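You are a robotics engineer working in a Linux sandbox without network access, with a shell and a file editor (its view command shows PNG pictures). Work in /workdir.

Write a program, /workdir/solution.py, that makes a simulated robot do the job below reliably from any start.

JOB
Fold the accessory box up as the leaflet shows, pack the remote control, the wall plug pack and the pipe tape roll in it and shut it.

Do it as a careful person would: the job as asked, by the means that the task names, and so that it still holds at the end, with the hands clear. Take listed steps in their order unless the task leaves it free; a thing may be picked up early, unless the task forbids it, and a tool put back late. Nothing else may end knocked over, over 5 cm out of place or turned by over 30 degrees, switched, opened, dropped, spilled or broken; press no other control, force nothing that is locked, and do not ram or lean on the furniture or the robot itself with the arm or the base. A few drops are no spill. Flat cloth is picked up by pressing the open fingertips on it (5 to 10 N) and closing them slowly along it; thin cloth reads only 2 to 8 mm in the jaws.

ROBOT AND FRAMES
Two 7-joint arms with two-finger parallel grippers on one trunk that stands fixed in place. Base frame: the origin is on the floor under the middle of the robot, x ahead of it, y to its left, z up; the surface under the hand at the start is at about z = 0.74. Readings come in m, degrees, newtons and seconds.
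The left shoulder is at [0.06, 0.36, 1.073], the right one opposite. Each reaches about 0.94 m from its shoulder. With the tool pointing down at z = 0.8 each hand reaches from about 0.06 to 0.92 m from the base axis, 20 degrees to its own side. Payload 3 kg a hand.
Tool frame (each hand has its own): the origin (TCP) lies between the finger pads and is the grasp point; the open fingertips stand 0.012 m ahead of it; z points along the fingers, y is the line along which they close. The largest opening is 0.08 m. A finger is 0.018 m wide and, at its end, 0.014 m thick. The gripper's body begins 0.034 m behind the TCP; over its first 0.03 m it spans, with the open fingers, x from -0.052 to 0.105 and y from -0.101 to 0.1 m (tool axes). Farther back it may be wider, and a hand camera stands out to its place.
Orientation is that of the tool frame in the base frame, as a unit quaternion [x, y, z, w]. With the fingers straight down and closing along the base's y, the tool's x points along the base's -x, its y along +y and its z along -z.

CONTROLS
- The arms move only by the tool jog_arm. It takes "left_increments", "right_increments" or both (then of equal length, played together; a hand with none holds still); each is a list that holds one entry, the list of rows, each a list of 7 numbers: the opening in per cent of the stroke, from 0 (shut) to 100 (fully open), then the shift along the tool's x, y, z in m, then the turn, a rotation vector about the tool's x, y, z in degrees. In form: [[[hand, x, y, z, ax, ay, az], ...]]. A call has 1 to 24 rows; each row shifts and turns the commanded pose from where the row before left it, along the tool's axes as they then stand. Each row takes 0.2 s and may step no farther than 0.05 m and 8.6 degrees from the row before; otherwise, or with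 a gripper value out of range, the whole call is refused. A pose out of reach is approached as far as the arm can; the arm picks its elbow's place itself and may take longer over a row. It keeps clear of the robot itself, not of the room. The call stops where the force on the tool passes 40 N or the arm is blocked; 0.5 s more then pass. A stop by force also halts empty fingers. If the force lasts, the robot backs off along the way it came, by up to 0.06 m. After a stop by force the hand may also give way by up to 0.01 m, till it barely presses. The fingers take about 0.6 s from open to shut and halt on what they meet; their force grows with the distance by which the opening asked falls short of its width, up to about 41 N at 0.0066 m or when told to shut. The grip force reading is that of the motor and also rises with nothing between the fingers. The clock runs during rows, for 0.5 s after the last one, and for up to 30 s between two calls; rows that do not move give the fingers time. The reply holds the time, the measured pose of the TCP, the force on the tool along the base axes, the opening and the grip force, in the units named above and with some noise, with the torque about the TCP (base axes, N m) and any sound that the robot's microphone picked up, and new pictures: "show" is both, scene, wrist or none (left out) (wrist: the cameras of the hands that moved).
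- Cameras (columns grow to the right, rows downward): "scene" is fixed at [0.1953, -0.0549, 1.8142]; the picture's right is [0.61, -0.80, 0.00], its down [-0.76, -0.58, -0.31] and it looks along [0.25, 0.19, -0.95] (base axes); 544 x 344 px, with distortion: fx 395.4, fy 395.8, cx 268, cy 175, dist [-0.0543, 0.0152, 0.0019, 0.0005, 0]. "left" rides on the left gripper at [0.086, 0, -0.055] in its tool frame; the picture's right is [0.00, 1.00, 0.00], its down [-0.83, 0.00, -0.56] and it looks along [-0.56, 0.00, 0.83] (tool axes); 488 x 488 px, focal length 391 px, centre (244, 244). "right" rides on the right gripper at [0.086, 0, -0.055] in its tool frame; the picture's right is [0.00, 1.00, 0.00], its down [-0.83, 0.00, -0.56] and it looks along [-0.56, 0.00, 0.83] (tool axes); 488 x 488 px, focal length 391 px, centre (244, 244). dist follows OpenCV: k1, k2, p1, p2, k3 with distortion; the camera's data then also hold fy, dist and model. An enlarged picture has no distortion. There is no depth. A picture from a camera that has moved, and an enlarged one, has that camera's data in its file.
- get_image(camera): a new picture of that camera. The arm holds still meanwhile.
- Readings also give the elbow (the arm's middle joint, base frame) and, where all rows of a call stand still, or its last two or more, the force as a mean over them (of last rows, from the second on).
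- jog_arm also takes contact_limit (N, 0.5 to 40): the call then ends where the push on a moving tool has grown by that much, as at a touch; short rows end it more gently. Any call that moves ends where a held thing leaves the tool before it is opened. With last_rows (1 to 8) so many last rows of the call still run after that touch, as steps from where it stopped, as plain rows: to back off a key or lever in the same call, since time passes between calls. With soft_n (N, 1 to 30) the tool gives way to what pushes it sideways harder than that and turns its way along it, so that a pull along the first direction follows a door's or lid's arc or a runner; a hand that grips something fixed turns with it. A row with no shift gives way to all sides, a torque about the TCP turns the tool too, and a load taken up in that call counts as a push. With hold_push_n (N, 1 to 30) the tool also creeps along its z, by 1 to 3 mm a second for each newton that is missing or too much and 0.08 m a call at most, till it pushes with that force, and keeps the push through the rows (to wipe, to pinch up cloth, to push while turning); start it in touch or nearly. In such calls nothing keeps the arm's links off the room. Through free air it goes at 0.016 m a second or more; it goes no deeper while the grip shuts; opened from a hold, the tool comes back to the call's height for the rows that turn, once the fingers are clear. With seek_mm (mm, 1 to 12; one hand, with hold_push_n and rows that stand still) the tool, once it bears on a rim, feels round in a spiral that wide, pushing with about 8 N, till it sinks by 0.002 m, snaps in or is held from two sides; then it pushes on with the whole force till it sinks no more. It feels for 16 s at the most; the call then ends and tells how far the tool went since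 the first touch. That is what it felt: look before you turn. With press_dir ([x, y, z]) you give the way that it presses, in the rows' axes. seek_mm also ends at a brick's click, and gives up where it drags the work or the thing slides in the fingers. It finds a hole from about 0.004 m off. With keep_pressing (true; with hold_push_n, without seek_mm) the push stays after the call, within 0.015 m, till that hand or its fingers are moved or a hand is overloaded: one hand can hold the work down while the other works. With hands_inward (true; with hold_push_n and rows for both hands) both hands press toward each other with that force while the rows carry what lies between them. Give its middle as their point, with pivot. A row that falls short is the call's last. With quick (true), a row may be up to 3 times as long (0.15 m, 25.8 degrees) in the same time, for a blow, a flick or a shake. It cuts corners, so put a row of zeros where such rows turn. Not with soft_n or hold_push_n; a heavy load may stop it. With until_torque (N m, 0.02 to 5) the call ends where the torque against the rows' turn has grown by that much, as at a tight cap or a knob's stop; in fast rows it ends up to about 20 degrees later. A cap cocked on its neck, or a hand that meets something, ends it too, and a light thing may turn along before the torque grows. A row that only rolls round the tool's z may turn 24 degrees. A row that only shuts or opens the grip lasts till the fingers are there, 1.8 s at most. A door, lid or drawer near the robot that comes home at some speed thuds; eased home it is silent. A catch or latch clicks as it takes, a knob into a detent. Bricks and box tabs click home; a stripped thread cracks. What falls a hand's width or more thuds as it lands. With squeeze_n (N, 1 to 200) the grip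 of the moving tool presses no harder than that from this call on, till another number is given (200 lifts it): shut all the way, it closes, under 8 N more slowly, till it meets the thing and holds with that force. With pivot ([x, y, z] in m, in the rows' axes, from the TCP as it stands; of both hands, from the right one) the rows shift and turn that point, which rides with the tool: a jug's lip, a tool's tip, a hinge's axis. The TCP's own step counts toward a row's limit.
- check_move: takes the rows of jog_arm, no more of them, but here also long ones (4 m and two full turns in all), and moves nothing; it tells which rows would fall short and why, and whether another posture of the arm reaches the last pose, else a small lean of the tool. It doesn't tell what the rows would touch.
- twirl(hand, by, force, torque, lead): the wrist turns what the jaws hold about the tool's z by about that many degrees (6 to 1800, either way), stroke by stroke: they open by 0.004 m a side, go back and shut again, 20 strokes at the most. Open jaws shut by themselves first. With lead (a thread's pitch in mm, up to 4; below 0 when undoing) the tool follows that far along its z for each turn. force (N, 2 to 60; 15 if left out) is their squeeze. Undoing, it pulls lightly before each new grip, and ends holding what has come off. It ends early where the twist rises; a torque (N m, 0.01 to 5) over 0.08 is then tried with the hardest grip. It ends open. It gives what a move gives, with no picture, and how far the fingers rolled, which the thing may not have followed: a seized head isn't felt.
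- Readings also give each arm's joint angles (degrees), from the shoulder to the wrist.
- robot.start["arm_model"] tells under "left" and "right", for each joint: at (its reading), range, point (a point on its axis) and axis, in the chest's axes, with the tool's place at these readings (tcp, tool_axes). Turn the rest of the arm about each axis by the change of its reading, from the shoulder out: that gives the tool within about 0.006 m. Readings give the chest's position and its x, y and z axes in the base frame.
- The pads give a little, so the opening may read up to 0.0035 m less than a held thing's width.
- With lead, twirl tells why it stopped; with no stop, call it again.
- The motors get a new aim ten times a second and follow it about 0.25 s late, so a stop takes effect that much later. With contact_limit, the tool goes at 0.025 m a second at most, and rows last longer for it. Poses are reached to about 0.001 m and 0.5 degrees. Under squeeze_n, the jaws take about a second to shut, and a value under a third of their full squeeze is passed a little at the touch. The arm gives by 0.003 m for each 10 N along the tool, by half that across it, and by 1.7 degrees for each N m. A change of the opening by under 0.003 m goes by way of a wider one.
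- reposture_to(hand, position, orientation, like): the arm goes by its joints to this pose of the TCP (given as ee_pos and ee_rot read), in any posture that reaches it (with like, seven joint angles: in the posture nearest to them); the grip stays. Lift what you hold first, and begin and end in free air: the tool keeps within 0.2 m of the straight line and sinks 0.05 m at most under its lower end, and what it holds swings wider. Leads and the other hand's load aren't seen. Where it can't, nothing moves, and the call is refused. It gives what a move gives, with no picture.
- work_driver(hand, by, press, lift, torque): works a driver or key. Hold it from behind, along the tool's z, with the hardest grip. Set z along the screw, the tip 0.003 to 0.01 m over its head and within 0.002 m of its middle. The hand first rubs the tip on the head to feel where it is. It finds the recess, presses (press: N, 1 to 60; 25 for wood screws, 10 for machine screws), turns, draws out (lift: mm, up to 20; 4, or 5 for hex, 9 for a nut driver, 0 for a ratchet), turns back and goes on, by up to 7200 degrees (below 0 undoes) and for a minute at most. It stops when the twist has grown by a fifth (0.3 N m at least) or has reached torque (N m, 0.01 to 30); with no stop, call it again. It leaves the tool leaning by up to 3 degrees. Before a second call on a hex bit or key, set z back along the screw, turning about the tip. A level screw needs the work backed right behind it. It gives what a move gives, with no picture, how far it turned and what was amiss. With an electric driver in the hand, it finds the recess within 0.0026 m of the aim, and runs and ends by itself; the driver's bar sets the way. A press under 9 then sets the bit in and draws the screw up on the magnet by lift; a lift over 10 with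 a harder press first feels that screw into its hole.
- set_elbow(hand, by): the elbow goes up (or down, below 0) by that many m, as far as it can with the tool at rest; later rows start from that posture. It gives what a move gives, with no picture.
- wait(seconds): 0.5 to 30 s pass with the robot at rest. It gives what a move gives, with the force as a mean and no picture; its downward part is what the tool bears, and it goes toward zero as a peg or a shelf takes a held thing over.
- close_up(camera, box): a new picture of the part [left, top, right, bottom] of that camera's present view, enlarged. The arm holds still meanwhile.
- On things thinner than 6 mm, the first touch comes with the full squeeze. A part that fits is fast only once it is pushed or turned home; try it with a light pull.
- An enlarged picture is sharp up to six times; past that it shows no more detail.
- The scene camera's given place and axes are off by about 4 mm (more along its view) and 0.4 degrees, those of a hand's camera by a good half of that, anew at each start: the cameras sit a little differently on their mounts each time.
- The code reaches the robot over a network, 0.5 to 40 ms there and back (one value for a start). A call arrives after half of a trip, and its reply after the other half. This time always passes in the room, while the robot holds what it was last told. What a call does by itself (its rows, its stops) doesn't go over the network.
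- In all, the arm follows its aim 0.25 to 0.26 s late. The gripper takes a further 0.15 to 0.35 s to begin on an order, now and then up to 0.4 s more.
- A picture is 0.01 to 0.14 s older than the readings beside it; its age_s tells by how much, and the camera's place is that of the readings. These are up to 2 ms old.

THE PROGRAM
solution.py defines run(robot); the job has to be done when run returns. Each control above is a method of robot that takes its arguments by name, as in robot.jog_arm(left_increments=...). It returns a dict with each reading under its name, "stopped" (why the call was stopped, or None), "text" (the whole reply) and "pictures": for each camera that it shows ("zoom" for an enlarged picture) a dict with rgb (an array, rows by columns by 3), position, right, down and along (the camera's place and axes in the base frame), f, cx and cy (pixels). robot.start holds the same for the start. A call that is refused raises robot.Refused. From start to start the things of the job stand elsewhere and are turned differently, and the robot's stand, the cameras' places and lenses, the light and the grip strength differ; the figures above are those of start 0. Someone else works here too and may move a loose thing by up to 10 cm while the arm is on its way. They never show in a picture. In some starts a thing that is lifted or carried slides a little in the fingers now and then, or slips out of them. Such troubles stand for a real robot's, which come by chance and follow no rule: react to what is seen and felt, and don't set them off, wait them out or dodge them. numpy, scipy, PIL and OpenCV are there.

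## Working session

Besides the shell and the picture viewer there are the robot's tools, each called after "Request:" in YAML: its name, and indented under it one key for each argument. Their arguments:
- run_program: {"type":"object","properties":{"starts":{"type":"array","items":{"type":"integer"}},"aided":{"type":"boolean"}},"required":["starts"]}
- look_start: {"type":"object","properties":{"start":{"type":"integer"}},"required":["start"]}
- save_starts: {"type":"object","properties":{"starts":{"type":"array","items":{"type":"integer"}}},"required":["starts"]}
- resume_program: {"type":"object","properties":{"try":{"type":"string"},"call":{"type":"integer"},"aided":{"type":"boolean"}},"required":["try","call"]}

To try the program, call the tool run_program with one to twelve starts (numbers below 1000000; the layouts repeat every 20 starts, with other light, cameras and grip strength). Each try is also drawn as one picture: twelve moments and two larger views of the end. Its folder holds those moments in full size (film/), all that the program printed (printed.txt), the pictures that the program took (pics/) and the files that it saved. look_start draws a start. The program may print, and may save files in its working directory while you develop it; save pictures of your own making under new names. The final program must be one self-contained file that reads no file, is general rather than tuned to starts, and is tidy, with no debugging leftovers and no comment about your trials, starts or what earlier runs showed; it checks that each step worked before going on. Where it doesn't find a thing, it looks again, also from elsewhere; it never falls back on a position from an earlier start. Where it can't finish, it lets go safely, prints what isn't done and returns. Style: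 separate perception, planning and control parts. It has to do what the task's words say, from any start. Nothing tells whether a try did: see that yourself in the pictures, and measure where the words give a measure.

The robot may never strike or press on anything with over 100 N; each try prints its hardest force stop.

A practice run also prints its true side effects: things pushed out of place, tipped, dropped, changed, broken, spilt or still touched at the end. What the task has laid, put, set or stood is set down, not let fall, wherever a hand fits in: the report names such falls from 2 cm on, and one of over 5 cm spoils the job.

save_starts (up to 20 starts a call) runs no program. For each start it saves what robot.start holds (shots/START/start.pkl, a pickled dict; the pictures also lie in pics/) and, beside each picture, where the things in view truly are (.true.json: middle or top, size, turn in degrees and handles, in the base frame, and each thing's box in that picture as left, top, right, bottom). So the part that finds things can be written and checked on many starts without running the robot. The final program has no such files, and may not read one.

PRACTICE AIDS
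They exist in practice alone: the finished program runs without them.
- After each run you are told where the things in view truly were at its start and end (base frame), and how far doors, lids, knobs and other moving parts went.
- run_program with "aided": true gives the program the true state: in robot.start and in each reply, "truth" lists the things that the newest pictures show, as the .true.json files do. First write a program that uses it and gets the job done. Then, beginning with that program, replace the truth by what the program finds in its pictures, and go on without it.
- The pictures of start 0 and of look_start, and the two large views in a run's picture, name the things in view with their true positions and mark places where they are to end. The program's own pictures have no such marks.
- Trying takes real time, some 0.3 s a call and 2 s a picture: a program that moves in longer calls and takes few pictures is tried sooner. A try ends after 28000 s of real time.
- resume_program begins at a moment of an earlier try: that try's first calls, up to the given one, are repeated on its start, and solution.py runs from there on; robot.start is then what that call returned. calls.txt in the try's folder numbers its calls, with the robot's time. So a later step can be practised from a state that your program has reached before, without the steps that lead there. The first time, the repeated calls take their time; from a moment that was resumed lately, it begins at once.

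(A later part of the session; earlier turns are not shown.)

```bash
cd /workdir/dev; cat src/30_plan.py
```

```text
# ======================================================================================================
# Planning
# ======================================================================================================

HOLD_AT, HOLD_INSIDE_WING = 70.0, 48.0      # how far from the middle a hand holds the front wall
HOLD_HEIGHT = 28.0
LIFT_AT = 30.0                              # how far from the middle a finger lifts the front wall
CLEAR = 140.0                               # fingertips at this height are clear of the walls
DRAWN = 25.0                                # how much nearer the box lands after its back wall is folded
OVERVIEWS = (240.0, 390.0, 160.0)           # how far to each side the hands look over the table
LOOKOUTS = ((10, 230, 320), (70, 270, 370), (-20, 190, 270))        # from where the left hand looks at the box
LID_UP, LID_WIDE = 85.0, 35.0               # slopes of the lid
FRONT_CREASE, BACK_CREASE = vec(-HALF_DEPTH, 0, MID_CARD), vec(HALF_DEPTH, 0, MID_CARD)
OPEN_CREASE = vec(66.9, 0, 63.3)            # the lid's crease while the back wall leans out
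SHUT_CREASE = vec(61.5, 0, 63.5)

# The angle to which a fold springs back, and the angles between which it will do.
Fold = namedtuple('Fold', 'rest least most', defaults=(180,))
FRONT_WALL, BACK_WALL, EAR = Fold(66, 55), Fold(68, 55), Fold(92, 72)
SIDE_WALL, UPRIGHT_WALL, WING = Fold(90, 80), Fold(85, 76), Fold(96, 84)
TUCK_BENT, TUCK_IN = Fold(56, 42), Fold(85, 42)
LID_BACK, LID_FORWARD, LID_SHUT = Fold(-47, -90, -30), Fold(18, 5), Fold(94, 82)
CURLED_SIDE = {'outer wall': 47, 'wall top': 52, 'inner wall': 35}
LOCKED_SIDE = {'outer wall': 90, 'wall top': 80, 'inner wall': 99, 'front ear': 90, 'back ear': 90}

# Joint angles near which each kind of work begins; the two arms are mirror images.
PINNING_POSTURE = (15, 20, 10, 120, 40, 60, 90)
HOLDING_POSTURE = (5, -10, 25, 160, 23, 28, -80)
NEAR_POSTURE = (22, -13, 8, 162, 4, 30, 26)
SIDEWAYS_POSTURE = (-31, 33, 39, 126, 24, 27, -115)
RAISING_POSTURE = (-22, -8, 30, 160, 58, 38, -133)

Packing = namedtuple('Packing', 'bite spin lean tip')
PACKING = {REMOTE: Packing(9, 90, -8, (0, 0, 29)),
           PLUGS: Packing(11, 0, 0, (-20, -28, 24)),
           TAPE: Packing(10, 0, 0, (-20, 39, 28))}


def upright_posture(spin):
    return [20, 15, 10, 135, -5, 30, 40 - spin]


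def attitude(side, spin=0.0, out=0.0, away=0.0, swing=0.0):
    """Tool axes of a hand that points down with its camera toward the robot, then is turned.

    spin rolls the camera toward the hand's own side, out leans the wrist to that side, away leans it away
    from the robot, and swing turns the leaning hand about the vertical in the same sense as spin.
    """
    return (turn('z', -side * swing) @ turn('y', away) @ turn('x', -side * out) @ turn('z', -side * spin)
            @ np.diag([-1.0, 1.0, -1.0]))


def moved(aim, u=0.0, v=0.0, w=0.0):
    return aim._replace(tip=np.asarray(aim.tip, float) + (u, v, w))


def lookout(side, place):
    """A hand high beside the box, its camera facing the box."""
    return Aim(vec(1, side, 1) * place, attitude(side, spin=90), FULL_OPENING)


def overview(side, v):
    """A hand high over the near edge of the table, its camera facing ahead."""
    return Aim((-90, side * v, 370), attitude(side, away=8), FULL_OPENING)


def work_place(blank, far_limit):
    """Where the box is folded: ahead of the chest, and within the depth of table that the blank covers."""
    near_limit = blank.to_world(BLANK_CORNERS)[:, 0].min()
    return Frame((max(np.clip(far_limit - 0.215, 0.44, 0.46), near_limit + 0.075), 0, blank.origin[2]))


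def swinging_place(place, far_limit):
    """Where the back wall is folded: as near the work place as the lid, which still lies flat, allows."""
    return Frame((min(place.origin[0], far_limit - 0.315), *place.origin[1:]))


# -- front and back wall -------------------------------------------------------------------------------

def facing_side(blank):
    """The hand toward which the front wall faces."""
    return LEFT if blank.to_world((-400, 0, 0))[1] > 0 else RIGHT


def front_edge(angle):
    """The lower corner of the front wall's free edge."""
    return vec(-HALF_DEPTH - WALL * cos(angle) - sin(angle), 0, MID_CARD + WALL * sin(angle) - cos(angle))


def at_front_edge(side, w):
    return Aim(vec(-138, side * LIFT_AT, w), attitude(side, away=2), 0)


def pinning_base(side, w):
    """A shut hand that leans out of the way of the one that lifts the front wall."""
    return Aim(vec(48, -side * LIFT_AT, w), attitude(side, spin=-90, out=40, swing=45), 0)


def pinning_back(side, u, v, w):
    return Aim(vec(u, side * v, w), attitude(side, spin=180, away=20, out=12), 0)


def over_front_wall(side, u, v, w, opening=None):
    return Aim(vec(u, side * v, w), attitude(side, spin=90, out=5), opening)


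def before_front_wall(side, angle):
    """A shut hand that pushes the front wall up."""
    if angle <= 75:
        return Aim((-HALF_DEPTH - WALL * cos(angle) - 10.5, side * LIFT_AT, WALL * sin(angle) - 14),
                   attitude(side, away=2))
    tip = (-HALF_DEPTH - 48 * cos(angle) - 10.5, side * (LIFT_AT + np.interp(angle, (95, 120), (0, 12))),
           MID_CARD + 48 * sin(angle) + np.interp(angle, (75, 110), (0, 4)))
    return Aim(tip, attitude(side, out=np.interp(angle, (75, 110), (0, 14)), away=np.interp(angle, (75, 120), (0, -8))))


def holding(side, at, lean=0.0, crease=FRONT_CREASE):
    """A hand that has the front wall in its jaws, the wall leaning away from the robot."""
    out = 7 if at > (HOLD_AT + HOLD_INSIDE_WING) / 2 else 2
    tip = crease + HOLD_HEIGHT * heading(90 - lean) + (0, side * at, 0)
    return Aim(tip, attitude(side, spin=90, out=out, away=lean))


def swung(side, at, angle):
    """The holding hand has swung the base up about the back wall's crease; about the upright it presses down."""
    short = np.interp(angle, (70, 100, 112, 128, 132), (0, 5, 5, 1, 0))
    crease = BACK_CREASE + (2 * HALF_DEPTH - short) * heading(180 - angle)
    return holding(side, at, swing_lean(angle), crease)


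def swung_back(side, at, angle):
    """The same on the way back, on which the box is drawn nearer."""
    crease = BACK_CREASE - (np.interp(angle, (100, 135), (DRAWN, 0)), 0, 0) + 2 * HALF_DEPTH * heading(180 - angle)
    return holding(side, at, swing_lean(angle), crease)


def swing_lean(angle):
    return np.interp(angle, (90, 120, 130), (0, 30, 35))


def tipped_back(point, pitch):
    """Where a point of the box is when the box is tipped back about the back wall's crease."""
    return BACK_CREASE + turn('y', pitch) @ (point - BACK_CREASE)


def tipping(side, at, pitch):
    return holding(side, at, pitch, tipped_back(FRONT_CREASE, pitch))


def lowering(side, at, aim):
    """The way on which a holding hand sets the box down from the aim; the short last steps land it gently."""
    lean = np.degrees(np.arctan2(-aim.axes[0, 2], -aim.axes[2, 2]))
    u, _, w = aim.tip - HOLD_HEIGHT * heading(90 - lean) - BACK_CREASE
    first = max(1.0, np.degrees(np.arctan2(w, -u)))
    low = min(first, 4.0)
    return [holding(side, at, lean * angle / first,
                    BACK_CREASE + np.interp(angle, (0, first), (2 * HALF_DEPTH, np.hypot(u, w))) * heading(180 - angle))
            for angle in (*steps(first, low, 6), *steps(low, 0, 1))]


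# -- ears and wings ------------------------------------------------------------------------------------

def peg(side, place, axes):
    """An open hand that has the tip of its inner finger at the place."""
    return Aim(np.asarray(place, float) + side * 47 * axes[:, 1], axes, FULL_OPENING)


def at_front_ear(side, angle):
    off = 9 * abs(cos(angle)) + 7 * abs(sin(angle)) + MID_CARD
    return peg(side, (-HALF_DEPTH + 40 * sin(angle) - off * cos(angle),
                      side * (EAR_CREASE + 40 * cos(angle) + off * sin(angle)), 36), attitude(side))


def at_back_ear(side, angle, slope):
    """An open hand that folds an ear of the back wall, which stands at the slope."""
    def blend(*values):
        return np.interp(angle, (-20, 10, 45, 75, 105, 135), values)
    axes = attitude(side, spin=blend(97, 78, 50, 22, 0, -3), out=blend(31, 28, 24, 19, 5, 0),
                    away=blend(0, -5, -11, -10, -10, -5))
    radius, off = blend(42, 40, 41, 44, 44, 41), blend(14, 15, 15, 13, 12, 11)
    place = (vec(HALF_DEPTH, side * (EAR_CREASE + radius * cos(angle) + off * sin(angle)), 0)
             + blend(35, 32, 31, 32, 32, 35) * heading(slope)
             + (radius * sin(angle) - off * cos(angle)) * heading(slope + 90))
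    return peg(side, place, axes)


def wing_pitch(angle):
    """How far the box is tipped back while a wing is folded, so that the hand need not lean."""
    return np.interp(angle, (45, 105, 135), (0, 10, 12))


def at_wing(side, angle):
    """An open hand that folds a wing, touching it low so that the lid itself hardly bends."""
    def blend(*values):
        return np.interp(angle, (-20, 10, 45, 75, 105, 135, 165, 180), values)
    axes = attitude(side, spin=blend(97, 70, 45, 24, 2, -4, -6, -6), out=blend(33, 28, 24, 20, 11, 2, 0, 0),
                    away=blend(2, 0, -2, -6, -9, -8, -8, -6))
    slope = LID_UP - wing_pitch(angle) + blend(0, 3, 3, 0, -3, -9, -15, -21)
    radius, off = 42, blend(24, 22, 17, 17, 16, 15, 12, 12)
    place = (tipped_back(OPEN_CREASE, wing_pitch(angle)) + 57 * heading(slope)
             + (radius * sin(angle) - off * cos(angle)) * heading(slope + 90)
             + (0, side * (WING_CREASE + radius * cos(angle) + off * sin(angle)), 0))
    return peg(side, place, axes)


# -- side walls ----------------------------------------------------------------------------------------

def beside_box(side, u, v, w):
    return Aim((u, side * v, w), attitude(side, spin=90, out=28), 0)


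def under_side_flap(side, angle, reach=132.5):
    """A shut hand that bears the side flap's edge without sliding along it."""
    def blend(*values):
        return np.interp(angle, (45, 60, 72, 85), values)
    tip = (blend(-47, -40, -20, 0), side * (HALF_WIDTH + reach * cos(angle) + blend(2, -2, 9, 22.5)),
           MID_CARD + reach * sin(angle) - blend(13.5, 23, 33, 34))
    return Aim(tip, attitude(side, spin=blend(90, 90, 48, 0), out=blend(28, 28, 22, 15)), 0)


def behind_wing(side, slope, v=126.0):
    """A shut hand that pushes back wall and lid forward by a wing that is still flat."""
    return beside_box(side, HALF_DEPTH + 138 * cos(slope) + 28, v, 138 * sin(slope))


def straddling(side, v, w, opening, lean):
    """A hand astride a side wall, the lower edge of its inner pad at v and w."""
    axes = attitude(side, out=lean)
    return Aim(vec(0, side * v, w) + side * opening / 2 * axes[:, 1], axes, opening)


def rolling_straight_flap(side):
    """The inner finger's way over the top of a flap that stands upright before it."""
    return [straddling(side, v, w, 56, 15) for v, w in ((120, 105), (100, 104), (82, 96), (68, 83), (60, 68))]


def rolling_curled_flap(side):
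    """The same for a flap that was rolled before and has sprung back; here the outer finger keeps low."""
    way = (175, 80, FULL_OPENING), (100, 80, FULL_OPENING), (65, 78, FULL_OPENING), (52, 70, 66)
    return [straddling(side, *stage, 30) for stage in way]


def closing_on_side_wall(side):
    way = (59, 45, 50, 12), (66, 35, 42, 8), (76, 28, 31, 4), (84, 27, 22, 0), (84, 27, 22, 0)
    return [straddling(side, *stage) for stage in way]


def astride_side_wall(side, w, opening=None):
    return Aim(vec(0, side * EAR_CREASE, w), attitude(side), opening)


# -- lid -----------------------------------------------------------------------------------------------

def on_tuck(side, lid, tuck, reach=24.0):
    """A hand that has the tuck flap between its jaws; lid and tuck are their slopes."""
    tip = OPEN_CREASE + LID * heading(lid) + reach * heading(tuck) + (0, side * 45, 0)
    return Aim(tip, attitude(side, spin=90, out=15, away=90 - tuck))


def hooking(side, edge, opening):
    """An open hand, its jaws along u, that has the lower edge of its far pad at the given place."""
    return Aim(edge + (-opening / 2, side * 35, 0), attitude(side, spin=90, out=15), opening)


def astride_tuck(side, slope):
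    """The jaws stand on both sides of the tuck flap of a lid that rests at the slope."""
    return hooking(side, OPEN_CREASE + LID * heading(slope) + 20 * heading(slope + 56) + (30, 0, 0),
                   np.interp(slope, (40, 60), (60, FULL_OPENING)))


def behind_tuck(side, slope, opening=50.0):
    """The far finger leads the lid to the slope by the outside of the tuck flap."""
    tuck = slope + np.interp(slope, (40, 88), (56, 64))
    crease = OPEN_CREASE - (np.interp(slope, (40, 65), (0, 4)), 0, 0)
    lever = np.interp(slope, (88, 115), (24, 28))
    rolled = 14 * max(0.0, sin(tuck - 180))
    edge = crease + LID * heading(slope) + lever * heading(tuck) + (3 + rolled) * heading(tuck - 90)
    return hooking(side, edge, opening)


def claw(side, gape, lean=40.0):
    """An open hand with one finger on the lid, which gapes by that angle, and one behind the back wall."""
    slope = 180 - gape
    behind = np.interp(gape, (24, 34, 45), (2, 1.5, 11))
    reach = min(80.0, (FULL_OPENING * cos(lean) - behind) / cos(min(gape, 60)))
    near = SHUT_CREASE + reach * heading(slope) + (MID_CARD + 14 * max(0.0, sin(gape - lean))) * heading(slope - 90)
    return Aim(near + FULL_OPENING / 2 * heading(-lean) + (0, side * 35, 0),
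               attitude(side, spin=90, out=10, away=lean), FULL_OPENING)


def before_tuck(side, gape, bend, off=0.0):
    """A shut hand that bends the tuck flap from outside while the claw backs the box."""
    slope = 180 - gape + bend
    axes = attitude(side, out=15, away=-13)
    touch = (SHUT_CREASE + (6, side * 15, 0) + LID * heading(180 - gape) + 34 * heading(slope)
             + (MID_CARD + off) * heading(slope - 90))
    return Aim(touch + 9 * axes[:, 0] - side * 14 * axes[:, 1], axes, 0)


def away_from_tuck(side):
    """The way from the tuck flap to where that hand waits, clear of the lid and of its own shoulder."""
    return [Aim((u, side * v, w), attitude(side), 0) for u, v, w in ((-92, 125, 115), (-35, 215, 140))]


# -- accessories ---------------------------------------------------------------------------------------

Grasp = namedtuple('Grasp', 'side spin lean width')


def grasp_axes(grasp):
    """Leaning about the line along which the jaws close keeps their pads upright."""
    return attitude(grasp.side, grasp.spin) @ turn('y', grasp.lean)


def over_item(grasp, w, opening=None):
    return Aim(vec(0, 0, w), grasp_axes(grasp), opening)


def grip_height(name):
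    return ITEMS[name].height - PACKING[name].bite


def packing_ways(side, name):
    """The aims that bring an accessory over the box, into it and to its place, and the hand out again."""
    packing = PACKING[name]
    u, v, w = packing.tip
    ways = ([(-30, side * 200, 92), (u - 15, 0.8 * v, 92)],
            [(u, 0.8 * v, 80), (u, 0.8 * v, 50), (u, v, 44)],
            [(u, v, w)],
            [(u, v, 45), (u - 5, 0.8 * v, 90), (-30, side * 200, 130)])
    return [[Aim(tip, attitude(side, packing.spin, away=packing.lean)) for tip in way] for way in ways]


def footprint(name, spot):
    """Points round an accessory that lies at the spot."""
    item = ITEMS[name]
    return spot.to_world([(u * item.width / 2, v * item.length / 2, 0) for u in (-1, 0, 1) for v in (-1, 0, 1)])


def in_the_way(name, spot, blank, place, far_limit):
    """Whether an accessory lies where the blank or the hands will pass."""
    points, between = footprint(name, spot), swinging_place(place, far_limit)
    for share in np.linspace(0, 1, 12):
        frame = Frame(blank.origin + share * (between.origin - blank.origin), (1 - share) * blank.yaw)
        u, v, _ = frame.to_local(points).T
        if np.any((u > -110) & (u < 85) & (abs(v) < 252) | (u < 315) & (abs(v) < 165)):
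            return True
    u, v, _ = place.to_local(points).T
    return bool(np.any((u > -110) & (u < 130) & (abs(v) < 275) | (u < 300) & (abs(v) < 175)))


def parking_spot(spot, others, place, crowded):
    """The nearest free spot far out on the accessory's own side of the table, where it is easy to grasp."""
    side = LEFT if spot.origin[1] > 0 else RIGHT
    spots = [Frame(place.to_world((u, side * v, 0)), spot.yaw) for u in range(30, 220, 20) for v in (400, 440, 480)]
    return min(spots, key=lambda free: free.distance(spot) + 10 * crowded(free)
               + sum(10 * max(0.0, 150 - free.distance(other)) for other in others))


def grasps(name, spot, for_packing):
    """The grasps that suit an accessory, the preferred ones first."""
    item, side = ITEMS[name], LEFT if spot.origin[1] > 0 else RIGHT

    def spin(yaw, middle):
        return middle + wrap(side * (90 - yaw) - middle, 180)
    if name == TAPE:
        ways = [(0, item.width)]
    else:
        ways = [(spin(spot.yaw, 0.85 * PACKING[name].spin), item.width)]
    if name == PLUGS and not for_packing:
        ways.insert(0, (spin(spot.yaw + 90, 0), item.length))
    return [Grasp(side, way, lean, width) for lean in ((0,) if for_packing else (0, -15, 15, 30))
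            for way, width in ways]


def crowding(grasp, spot, shoulder, far_limit):
    """By how many mm a grasp brings the wrist too near its shoulder or the hand beyond the free table."""
    axes = grasp_axes(grasp)
    wrist = spot.origin - 0.22 * axes[:, 2]
    cramped = 0.325 - np.linalg.norm((wrist - shoulder)[:2])
    body = spot.origin[0] - 0.046 * axes[0, 2] + 0.1 * abs(axes[0, 1]) + 0.02 * abs(axes[0, 0])
    return 1000 * max(0.0, cramped, body - max(far_limit, spot.origin[0] + 0.02) - 0.02)
```

```bash
cd /workdir/dev; cat src/10_geometry.py src/40_control.py
```

```text
"""Folds a roll-end mailer box from its blank, packs three accessories in it and shuts it.

Plans are written in the box frame, in millimetres and degrees: the origin lies on the table under the
middle of the box's base, u runs toward the lid, v to the left and w up. A slope is an angle from the u axis
toward the w axis. Poses in the robot's base frame are in metres.
"""
from collections import namedtuple

import cv2
import numpy as np
from scipy.optimize import least_squares
from scipy.spatial.transform import Rotation

# ======================================================================================================
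# Geometry
# ======================================================================================================

LEFT, RIGHT = 1, -1
HAND = {LEFT: 'left', RIGHT: 'right'}
TIP_AHEAD = 0.012
FULL_OPENING = 80.0
HALF_FINGER, FINGER_CORNER = 9.0, 0.3

Pose = namedtuple('Pose', 'position axes opening')      # of the TCP, in the base frame
Aim = namedtuple('Aim', 'tip axes opening', defaults=(None,))       # of the fingertips, in a Frame


class Failed(Exception):
    """A step could not be done."""


class Unseen(Failed):
    """The pictures do not show what is sought."""


def vec(*values):
    return np.array(values, float)


def turn(axis, degrees):
    return Rotation.from_euler(axis, degrees, degrees=True).as_matrix()


def sin(degrees):
    return np.sin(np.radians(degrees))


def cos(degrees):
    return np.cos(np.radians(degrees))


def wrap(degrees, period=360.0):
    return (degrees + period / 2) % period - period / 2


def heading(slope):
    return vec(cos(slope), 0, sin(slope))


def steps(first, last, step):
    """Evenly spaced values after first, up to and including last."""
    count = max(1, int(np.ceil(abs(last - first) / step)))
    return np.linspace(first, last, count + 1)[1:]


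class Frame:
    """A level frame on the table."""

    def __init__(self, origin, yaw=0.0):
        self.origin = np.array(origin, float)
        self.yaw = float(yaw)
        self.axes = turn('z', yaw)

    def to_world(self, points):
        return self.origin + np.asarray(points, float) @ self.axes.T / 1000

    def to_local(self, points):
        return (np.asarray(points, float) - self.origin) @ self.axes * 1000

    def shifted(self, u=0.0, v=0.0, w=0.0, yaw=0.0):
        return Frame(self.to_world((u, v, w)), self.yaw + yaw)

    def distance(self, other):
        return float(np.linalg.norm(self.to_local(other.origin)[:2]))

    def pose(self, aim):
        axes = self.axes @ aim.axes
        return Pose(self.to_world(aim.tip) - TIP_AHEAD * axes[:, 2], axes, aim.opening)

    def aim(self, pose):
        return Aim(self.to_local(pose.position + TIP_AHEAD * pose.axes[:, 2]), self.axes.T @ pose.axes, pose.opening)


ROOM = Frame((0, 0, 0))
TABLE = Frame((0.46, 0, 0.74))              # about the middle of the table, till the blank is found


# ======================================================================================================
# The things of the job
# ======================================================================================================

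HALF_DEPTH, HALF_WIDTH, WALL = 61.5, 103.3, 62.0
LID, TUCK = 120.5, 56.5
EAR_CREASE, WING_CREASE = 100.3, 92.5
CARD = 3.0
MID_CARD = CARD / 2

Panel = namedtuple('Panel', 'parent hinge axis outline')
Item = namedtuple('Item', 'width length height')

REMOTE, PLUGS, TAPE = 'remote control', 'wall plug pack', 'pipe tape roll'
ITEMS = {REMOTE: Item(44, 135, 18), PLUGS: Item(70, 45, 22), TAPE: Item(50, 50, 25)}


def blank_panels():
    """The panels as they lie in the flat blank, each after the one that it is creased to."""
    def oblong(u0, u1, v0, v1):
        return [(u0, v0), (u1, v0), (u1, v1), (u0, v1)]

    def panel(parent, hinge, axis, outline, scale=(1, 1)):
        outline = np.array(outline, float) * scale
        return Panel(parent, vec(*hinge, MID_CARD), vec(*axis, 0), np.c_[outline, np.full(len(outline), MID_CARD)])
    notch = [(-123.5 + 11 * cos(angle), 11 * sin(angle)) for angle in range(90, -91, -45)]
    panels = {
        'base': panel(None, (0, 0), (0, 1), oblong(-HALF_DEPTH, HALF_DEPTH, -HALF_WIDTH, HALF_WIDTH)),
        'front wall': panel('base', (-HALF_DEPTH, 0), (0, 1), oblong(-123.5, -HALF_DEPTH, -100.5, 100.5) + notch),
        'back wall': panel('base', (HALF_DEPTH, 0), (0, -1), oblong(HALF_DEPTH, 124, -100.5, 100.5)),
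        'lid': panel('back wall', (124, 0), (0, -1), oblong(124, 244.5, -WING_CREASE, WING_CREASE)),
        'tuck': panel('lid', (244.5, 0), (0, -1), [(244.5, -87), (283, -87), (296, -80), (301, -66),
                                                   (301, 66), (296, 80), (283, 87), (244.5, 87)])}
    ear = [(64.5, 100.5), (122, 100.5), (120, 132), (106, 157), (67, 157), (64.5, 154)]
    wing = [(128, 92.5), (140, 118), (158, 135), (178, 146), (219, 146), (238, 92.5)]
    for side, name in HAND.items():
        for part, parent, crease, outline, ahead in (
                ('front ear', 'front wall', EAR_CREASE, ear, -1),
                ('back ear', 'back wall', EAR_CREASE, ear, 1),
                ('wing', 'lid', WING_CREASE, wing, 1),
                ('outer wall', 'base', HALF_WIDTH, oblong(-62.5, 62.5, HALF_WIDTH, 166.5), 1),
                ('wall top', f'{name} outer wall', 166.5, oblong(-58.5, 58.5, 166.5, 172.5), 1),
                ('inner wall', f'{name} wall top', 172.5, [(-58.5, 172.5), (58.5, 172.5), (56, 234), (-56, 234)], 1)):
            panels[f'{name} {part}'] = panel(parent, (0, side * crease), (side, 0), outline, (ahead, side))
    return panels


PANELS = blank_panels()
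BLANK_CORNERS = np.vstack([panel.outline for panel in PANELS.values()])


def panel_places(folds):
    """For each panel, the rotation and offset that take it from the flat blank to its place in the box frame."""
    places = {None: (np.eye(3), np.zeros(3))}
    for name, panel in PANELS.items():
        rotation, offset = places[panel.parent]
        bend = cv2.Rodrigues(panel.axis * np.radians(folds[name]))[0]
        places[name] = rotation @ bend, offset + rotation @ (panel.hinge - bend @ panel.hinge)
    return places


# ======================================================================================================
# Control
# ======================================================================================================

ROW_TIME = 0.2
ROWS_PER_CALL = 24
YIELD = 0.45            # mm that a hand gives for each newton
FAST, STEADY, SLOW, CREEP = 220.0, 80.0, 25.0, 4.5


class Stopped(Failed):
    """A move ended before its last pose."""


class Slipped(Stopped):
    """A move ended because the jaws lost what they had."""


def solve_joints(model, chest, pose, seed):
    """Joint angles near the seed at which an arm has its tool at the pose; all in degrees."""
    points, axes = np.array(model['point']) + chest, np.array(model['axis'])
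    low, high = (np.array(model['range']) + (3, -3)).T
    joints = np.array(seed, float)
    for _ in range(100):
        rotation, offset, lines = np.eye(3), np.zeros(3), []
        for point, axis, angle in zip(points, axes, joints - model['at']):
            lines.append((rotation @ point + offset, rotation @ axis))
            step = Rotation.from_rotvec(axis * angle, degrees=True).as_matrix()
            rotation, offset = rotation @ step, offset + rotation @ (point - step @ point)
        tcp = rotation @ (model['tcp'] + chest) + offset
        askew = Rotation.from_matrix(pose.axes @ (rotation @ np.transpose(model['tool_axes'])).T).as_rotvec()
        error = np.r_[pose.position - tcp, 0.3 * askew]
        if np.linalg.norm(error) < 3e-4:
            break
        jacobian = np.array([np.r_[np.cross(axis, tcp - point), 0.3 * axis] for point, axis in lines]).T
        change = np.degrees(jacobian.T @ np.linalg.solve(jacobian @ jacobian.T + 1e-4 * np.eye(6), error))
        joints = np.clip(joints + change * min(1.0, 17.0 / np.abs(change).max()), low, high)
    return joints


class Arms:
    """Moves both hands through aims that are given in a frame, and keeps the newest readings."""

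    def __init__(self, robot):
        self.robot = robot
        self.reply = robot.start
        self.models = robot.start['arm_model']
        self.chest = np.array(robot.start['chest position'])
        self.command = {side: self.measured(side) for side in HAND}
        self.trail = {side: [] for side in HAND}
        self.clicked = False

    def measured(self, side):
        name = HAND[side]
        return Pose(np.array(self.reply[name + '_ee_pos']),
                    Rotation.from_quat(self.reply[name + '_ee_rot']).as_matrix(), self.width(side))

    def width(self, side):
        return 1000 * self.reply[HAND[side] + '_gripper_width']

    def force(self, side, frame):
        """The force on the tool along the frame's axes."""
        name = HAND[side]
        return np.array(self.reply.get(name + '_mean force', self.reply[name + '_ft_force'])) @ frame.axes

    def tip(self, side, frame):
        return frame.aim(self.measured(side)).tip

    def aim(self, side, frame):
        return frame.aim(self.command[side])

    def shoulder(self, side):
        return self.chest + self.models[HAND[side]]['point'][1]

    def slack(self, frame, side, aims, seed):
        """How many degrees the elbow could still bend at the tightest of the aims."""
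        model = self.models[HAND[side]]
        return model['range'][3][1] - max(solve_joints(model, self.chest, frame.pose(aim), seed)[3] for aim in aims)

    def move(self, frame, paths, speed=FAST, turn_rate=42.0, **options):
        """Plays the paths (an aim or a list of aims for each side) together; speed is in mm/s."""
        paths = {side: [frame.pose(aim) for aim in ([path] if isinstance(path, Aim) else path)]
                 for side, path in paths.items()}
        track = self._interpolate(paths, speed * ROW_TIME / 1000, turn_rate * ROW_TIME)
        for first in range(0, len(track), ROWS_PER_CALL):
            rows = {side: [] for side in paths}
            for poses in track[first:first + ROWS_PER_CALL]:
                for side, pose in poses.items():
                    rows[side].append(self._row(self.command[side], pose))
                    self.trail[side].append(pose)
                    self.command[side] = pose
            self._call('jog_arm', **{HAND[side] + '_increments': [rows[side]] for side in rows}, **options)
            self._check([side for side in paths if np.any(np.abs(np.array(rows[side])[:, 1:]) > 1e-9)])

    def insist(self, frame, side, path, speed=FAST, **options):
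        """A move of jaws that work on springy card, which may come and go between them."""
        for _ in range(3):
            try:
                return self.move(frame, {side: path}, speed, **options)
            except Slipped:
                path = path if isinstance(path, Aim) else path[-1]
        return self.move(frame, {side: path}, speed, **options)

    def touch(self, frame, side, path, speed, limit):
        """Moves till the hand meets something, and tells whether it did."""
        try:
            self.move(frame, {side: path}, speed, contact_limit=limit)
        except Slipped:
            raise
        except Stopped:
            if not self.reply['stopped']:
                raise
            return True
        return False

    def shift(self, frame, side, by, speed=SLOW, pause=0):
        """Shifts a hand; over a pause of so many rows the force on it is read as a mean."""
        self.insist(frame, side, [moved(self.aim(side, frame), *by)] * (1 + pause), speed)

    def settle(self, frame, side, tip, speed=SLOW):
        """Takes out what a free hand's fingertips are off the given place."""
        self.shift(frame, side, np.asarray(tip, float) - self.tip(side, frame), speed)

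    def bear(self, frame, side, wanted, within=3.0, speed=10.0, until_click=False):
        """Shifts a hand that is in touch till the force on it is the wanted one."""
        for _ in range(5):
            missing = np.asarray(wanted, float) - self.force(side, frame)
            if np.linalg.norm(missing) < within or until_click and self.clicked:
                return
            self.shift(frame, side, np.clip(-0.75 * YIELD * missing, -8, 8), speed, pause=3)

    def unload(self, frame, side, rise, speed=15.0):
        """Lets a hand give way to the force on it and rise a little."""
        self.shift(frame, side, self.force(side, frame) * YIELD + (0, 0, rise), speed)

    def jaws(self, side, opening, rows=3):
        self.insist(ROOM, side, [self.aim(side, ROOM)._replace(opening=opening)] * rows)

    def reposture(self, frame, side, aim, seed):
        pose = frame.pose(aim)
        like = solve_joints(self.models[HAND[side]], self.chest, pose, seed)
        self._call('reposture_to', hand=HAND[side], position=pose.position.tolist(), like=like.tolist(),
                   orientation=Rotation.from_matrix(pose.axes).as_quat().tolist())
        self.command[side] = pose._replace(opening=self.command[side].opening)
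        self.trail[side] = [self.command[side]]
        self._check([side])

    def back_out(self, side, height):
        """Takes a hand back along the way it came, never downward, till its fingertips are above the height."""
        way = [ROOM.aim(self.measured(side))._replace(opening=None)]
        for aim in self._way_back(side):
            if way[-1].tip[2] > 1000 * height:
                break
            way.append(moved(aim, w=max(0.0, way[-1].tip[2] - aim.tip[2])))
        way.append(moved(way[-1], w=max(0.0, 1000 * height - way[-1].tip[2])))
        self.insist(ROOM, side, way, STEADY)

    def rest(self, seconds=0.5):
        self._call('wait', seconds=seconds)

    def pictures(self):
        """The reply that holds a picture of each camera, taken with both hands at rest."""
        self.move(ROOM, {side: [self.aim(side, ROOM)] * 2 for side in HAND}, show='both')
        return self.reply

    def _way_back(self, side):
        """The aims that a hand has passed, from where it stands backward."""
        here, trail = self.measured(side).position, self.trail[side]
        gaps = [np.linalg.norm(pose.position - here) for pose in trail]
        passed = [index for index, gap in enumerate(gaps) if gap < min(gaps) + 0.003]
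        for pose in trail[passed[-1]::-1] if trail else []:
            if np.linalg.norm(pose.position - here) > 0.008:
                here = pose.position
                yield ROOM.aim(pose)._replace(opening=None)

    def _call(self, control, **arguments):
        try:
            self.reply = getattr(self.robot, control)(**arguments)
        except self.robot.Refused as refusal:
            raise Failed(f'the robot refused a move: {refusal}') from refusal
        self.clicked = self.clicked or 'click' in self.reply['text']

    def _check(self, sides):
        """Raises Stopped where the call was stopped or a hand settles farther off than its load explains."""
        if self.reply['stopped']:
            self._accept(HAND)
            raise (Slipped if 'left the tool' in self.reply['stopped'] else Stopped)(self.reply['stopped'])
        if not all(self._arrived(side, 2.5) for side in sides):
            self.rest()
        short = [side for side in sides if not self._arrived(side, 5.0)]
        if short:
            self._accept(short)
            raise Stopped(f'the {HAND[short[0]]} hand fell short of its aim')

    def _arrived(self, side, within):
        now, command = self.measured(side), self.command[side]
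        off = 1000 * np.linalg.norm(now.position - command.position)
        askew = np.degrees(Rotation.from_matrix(now.axes.T @ command.axes).magnitude())
        return off < within + 0.7 * np.linalg.norm(self.reply[HAND[side] + '_ft_force']) and askew < 4.0

    def _accept(self, sides):
        """Takes the measured poses for the commanded ones, as the robot does after a stop."""
        for side in sides:
            self.command[side] = self.measured(side)._replace(opening=self.command[side].opening)

    def _interpolate(self, paths, stride, swing):
        last = {side: self.command[side] for side in paths}
        track = []
        for index in range(max(map(len, paths.values()))):
            goals = {side: path[min(index, len(path) - 1)] for side, path in paths.items()}
            turns = {side: Rotation.from_matrix(last[side].axes.T @ goal.axes).as_rotvec()
                     for side, goal in goals.items()}
            length = max(max(np.linalg.norm(goal.position - last[side].position) / stride,
                             np.degrees(np.linalg.norm(turns[side])) / swing) for side, goal in goals.items())
            count = max(1, int(np.ceil(length - 1e-6)))
            for share in np.arange(1, count + 1) / count:
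                track.append({side: Pose(last[side].position + share * (goal.position - last[side].position),
                                         last[side].axes @ Rotation.from_rotvec(share * turns[side]).as_matrix(),
                                         last[side].opening if goal.opening is None else goal.opening)
                              for side, goal in goals.items()})
            last = track[-1]
        return track

    @staticmethod
    def _row(before, after):
        shift = before.axes.T @ (after.position - before.position)
        swing = Rotation.from_matrix(before.axes.T @ after.axes).as_rotvec(degrees=True)
        return [float(np.clip(100 * after.opening / FULL_OPENING, 0, 100)), *shift.tolist(), *swing.tolist()]
```

```bash
cd /workdir/dev; cat src/90_dev.py x_inject.py t2.py; cat src/20_truth.py
```

```text
# ---- DEV: logging and dumps (not part of the final file) ----
import sys, pickle, traceback
DEV = {'job': None, 'n': 0, 'last': None, 'every': True}
_init, _take, _pictures, _attempt, _run, _look, _item = Job.__init__, Arms._call, Arms.pictures, Job.attempt, run, Job.look, Eyes.find_item


def dev_log(text, loud=False):
    if loud:
        print(text)
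    if DEV['job'] is None or type(DEV['job'].arms.robot).__name__ != 'Fake':
        with open('log.txt', 'a') as f:
            f.write(text + '\n')


def dev_where():
    f, out = sys._getframe(), []
    while f:
        if isinstance(f.f_locals.get('self'), Job) and f.f_code.co_name not in ('go', 'jump', 'attempt', 'lift', 'sweep', 'dev_attempt', 'dev_step', 'dev_look', 'look_from_above', 'look', 'verify'):
            out.append(f'{f.f_code.co_name}:{f.f_lineno - f.f_code.co_firstlineno}')
        f = f.f_back
    return out


def dev_init(self, robot):
    _init(self, robot)
    DEV['job'] = self


def dev_take(self, control, **arguments):
    before = {s: self.measured(s) for s in HAND}
    _take(self, control, **arguments)
    reply = self.reply
    job, T, where = DEV['job'], dev_truth(reply), dev_where()
    DEV['n'] += 1
    text = f"{DEV['n']:3d} {reply['time']:5.1f} {'<'.join(where[:2])}"
    frame = job.box
    short = lambda k: ''.join(w[0] for w in k.split())
    state = {}
    if 'accessory box' in T:
        b = T['accessory box']
        state['box'] = str(np.round(frame.to_local(b['centre'])).astype(int).tolist()).replace(' ', '') + f"y{wrap(dev_box(T).yaw - frame.yaw):.0f}" + (f"t{b['tilt']}" if b['tilt'] else '')
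    for k, v in sorted(T.items()):
        if 'now' in v:
            state[short(k)] = f"={round(v['now'])}"
        elif k in ITEMS:
            state[short(k)] = str(np.round((frame if np.abs(frame.to_local(v['centre'])).max() < 150 else ROOM).to_local(v['centre'])).astype(int).tolist()).replace(' ', '') + f"y{v['yaw']:.0f}" + (f"t{v['tilt']}" if v.get('tilt') else '')
    last = DEV['last'] = DEV['last'] or {}
    text += ' ' + ' '.join(k + v for k, v in state.items() if last.get(k, '=0') != v)
    last.update(state)
    for s in HAND:
        now = self.measured(s)
        if np.linalg.norm(now.position - before[s].position) > 0.0004 or abs(now.opening - before[s].opening) > 1 or np.linalg.norm(self.force(s, frame)) > 4:
            text += f" | {HAND[s][0]} {np.round(self.tip(s, frame), 1).tolist()} F{np.round(self.force(s, frame)).astype(int).tolist()} o{self.width(s):.1f}".replace(', ', ',')
            text += ' q' + ','.join(f'{x:.0f}' for x in reply[HAND[s] + '_joint angles'])
    if 'heard' in reply['text']:
        text += ' HEARD' + reply['text'].split('heard')[1][:60].split('\n')[0]
    if reply['stopped']:
        text += ' STOPPED ' + reply['stopped'][:90]
    dev_log(text, type(self.robot).__name__ == 'Fake' and DEV['every'])


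def dev_pictures(self):
    reply = _pictures(self)
    job = DEV['job']
    if type(self.robot).__name__ != 'Fake':
        pickle.dump({'reply': {k: v for k, v in reply.items()}, 'where': dev_where(), 'box': (job.box.origin, job.box.yaw), 'folds': dict(job.folds),
                     'holder': job.holder, 'models': self.models, 'spots': {k: (v.origin, v.yaw) for k, v in job.spots.items()}},
                    open(f"look_{DEV['n']:03d}.pkl", 'wb'))
    return reply


def dev_attempt(self, step, **k):
    def dev_step():
        try:
            return step()
        except Failed as e:
            dev_log(f"!!! FAIL {DEV['n']} {[x.name for x in traceback.extract_tb(e.__traceback__) if hasattr(Job, x.name)][-2:]} {str(e)[:100]}", True)
            raise
    return _attempt(self, dev_step, **k)


def dev_look(self, expected=()):
    try:
        return _look(self, expected)
    finally:
        T = dev_truth(self.arms.reply)
        text = f"{DEV['n']:3d} SEEN fit {DEV.get('fit', 1):.2f} " + ' '.join(
            f"{''.join(w[0] for w in k.split())} {self.folds[k]:.0f}/" + (f"{T[k]['now']:.0f}" if k in T else '?') for k in expected)
        if 'accessory box' in T:
            text += f" err {np.round(self.box.to_local(T['accessory box']['centre'])[:2], 1).tolist()} {wrap(dev_box(T).yaw - self.box.yaw):.1f}"
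        dev_log(text)


def dev_item(self, replies, name, near, reach=None):
    spot = _item(self, replies, name, near, reach)
    t = dev_truth(replies[-1]).get(name) or dev_truth(replies[0]).get(name)
    dev_log(f"{DEV['n']:3d} ITEM {name} like {DEV.get('like', 1):.2f} " + (str(np.round(spot.to_local(t['centre'])[:2], 1).tolist()) if spot and t else str(spot and np.round(spot.origin, 3))))
    return spot


def run(robot):
    if type(robot).__name__ == 'Fake':
        type(robot).tag = property(lambda s: ([w.split(':')[0] for w in dev_where() if w.split(':')[0] not in ('pin',)] or [''])[0])
    try:
        _run(robot)
    except Exception as e:
        dev_log(f"!!! ENDED {DEV['n']} {repr(e)[:130]} {[f'{x.name}:{x.lineno}' for x in traceback.extract_tb(e.__traceback__)][-6:]}", True)
        if type(robot).__name__ != 'Fake':
            DEV['job'].arms.pictures()


Job.__init__, Arms._call, Arms.pictures, Job.attempt, Job.look, Eyes.find_item = dev_init, dev_take, dev_pictures, dev_attempt, dev_look, dev_item
if hasattr(Eyes, '_align'):
    _align, _match = Eyes._align, match_item

    def dev_align(self, *a, **k):
        out = _align(self, *a, **k)
        DEV['fit'] = out[2]
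        return out

    def match_item(*a, **k):
        out = _match(*a, **k)
        DEV['like'] = max(out[0], DEV.get('like', 0)) if a[-1] == 0.5 else 0
        return out
    Eyes._align = dev_align


# ---- DEV: fault injection ----
INJ = {'n': 0}
_squeeze, _roll = Job.squeeze_side_wall, Job.roll_inner_wall


def inj_squeeze(self, side):
    if side == self.first_side and not INJ.get('a'):
        INJ['a'] = 1
        if type(self.arms.robot).__name__ != 'Fake':
            _squeeze(self, side)
        raise Failed('INJECTED after squeeze')
    return _squeeze(self, side)


def inj_roll(self, side, way):
    if side != self.first_side and not INJ.get('b'):
        INJ['b'] = 1
        self.go({side: way}, 60)
        raise Failed('INJECTED in roll')
    return _roll(self, side, way)


Job.squeeze_side_wall, Job.roll_inner_wall = inj_squeeze, inj_roll
from t import *
g=load(open(sys.argv[2]).read()); r=Fake(int(sys.argv[1])); go(r,g['run'])
def dev_truth(reply):
    t = reply.get('truth') or []
    if isinstance(t, dict):
        t = t.get('things', t)
    return {x['name'].replace('accessory box ', '').replace('tuck flap', 'tuck').replace('lid wing', 'wing'): x for x in t}


def dev_box(T, table=0.74):
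    b = T['accessory box']
    yaw = b['yaw'] + 90
    for name, extra in (('left outer wall', 0), ('right outer wall', 180), ('back wall', 90), ('front wall', -90)):
        if name in T:
            yaw = np.degrees(np.arctan2(T[name]['axis'][1], T[name]['axis'][0])) + extra
            break
    return Frame([*b['centre'][:2], table], wrap(yaw))


class Eyes:
    """DEV stub: answers from the aided truth."""

    def calibrate(self, replies, box, folds, leeway):
        return box

    def find_box(self, replies, near, folds, free=()):
        T = dev_truth(replies[-1])
        return dev_box(T, near.origin[2]) if 'accessory box' in T else near, {**folds, **{k: T[k]['now'] for k in free if k in T}}

    def find_item(self, replies, name, near, reach=None):
        for reply in replies[::-1]:
            t = dev_truth(reply).get(name)
            if t:
                f = Frame([*t['centre'][:2], near.origin[2]], t['yaw'] if 'roll' not in name else 90)
                return f if reach is None or f.distance(near) < 1.2 * reach else None
```

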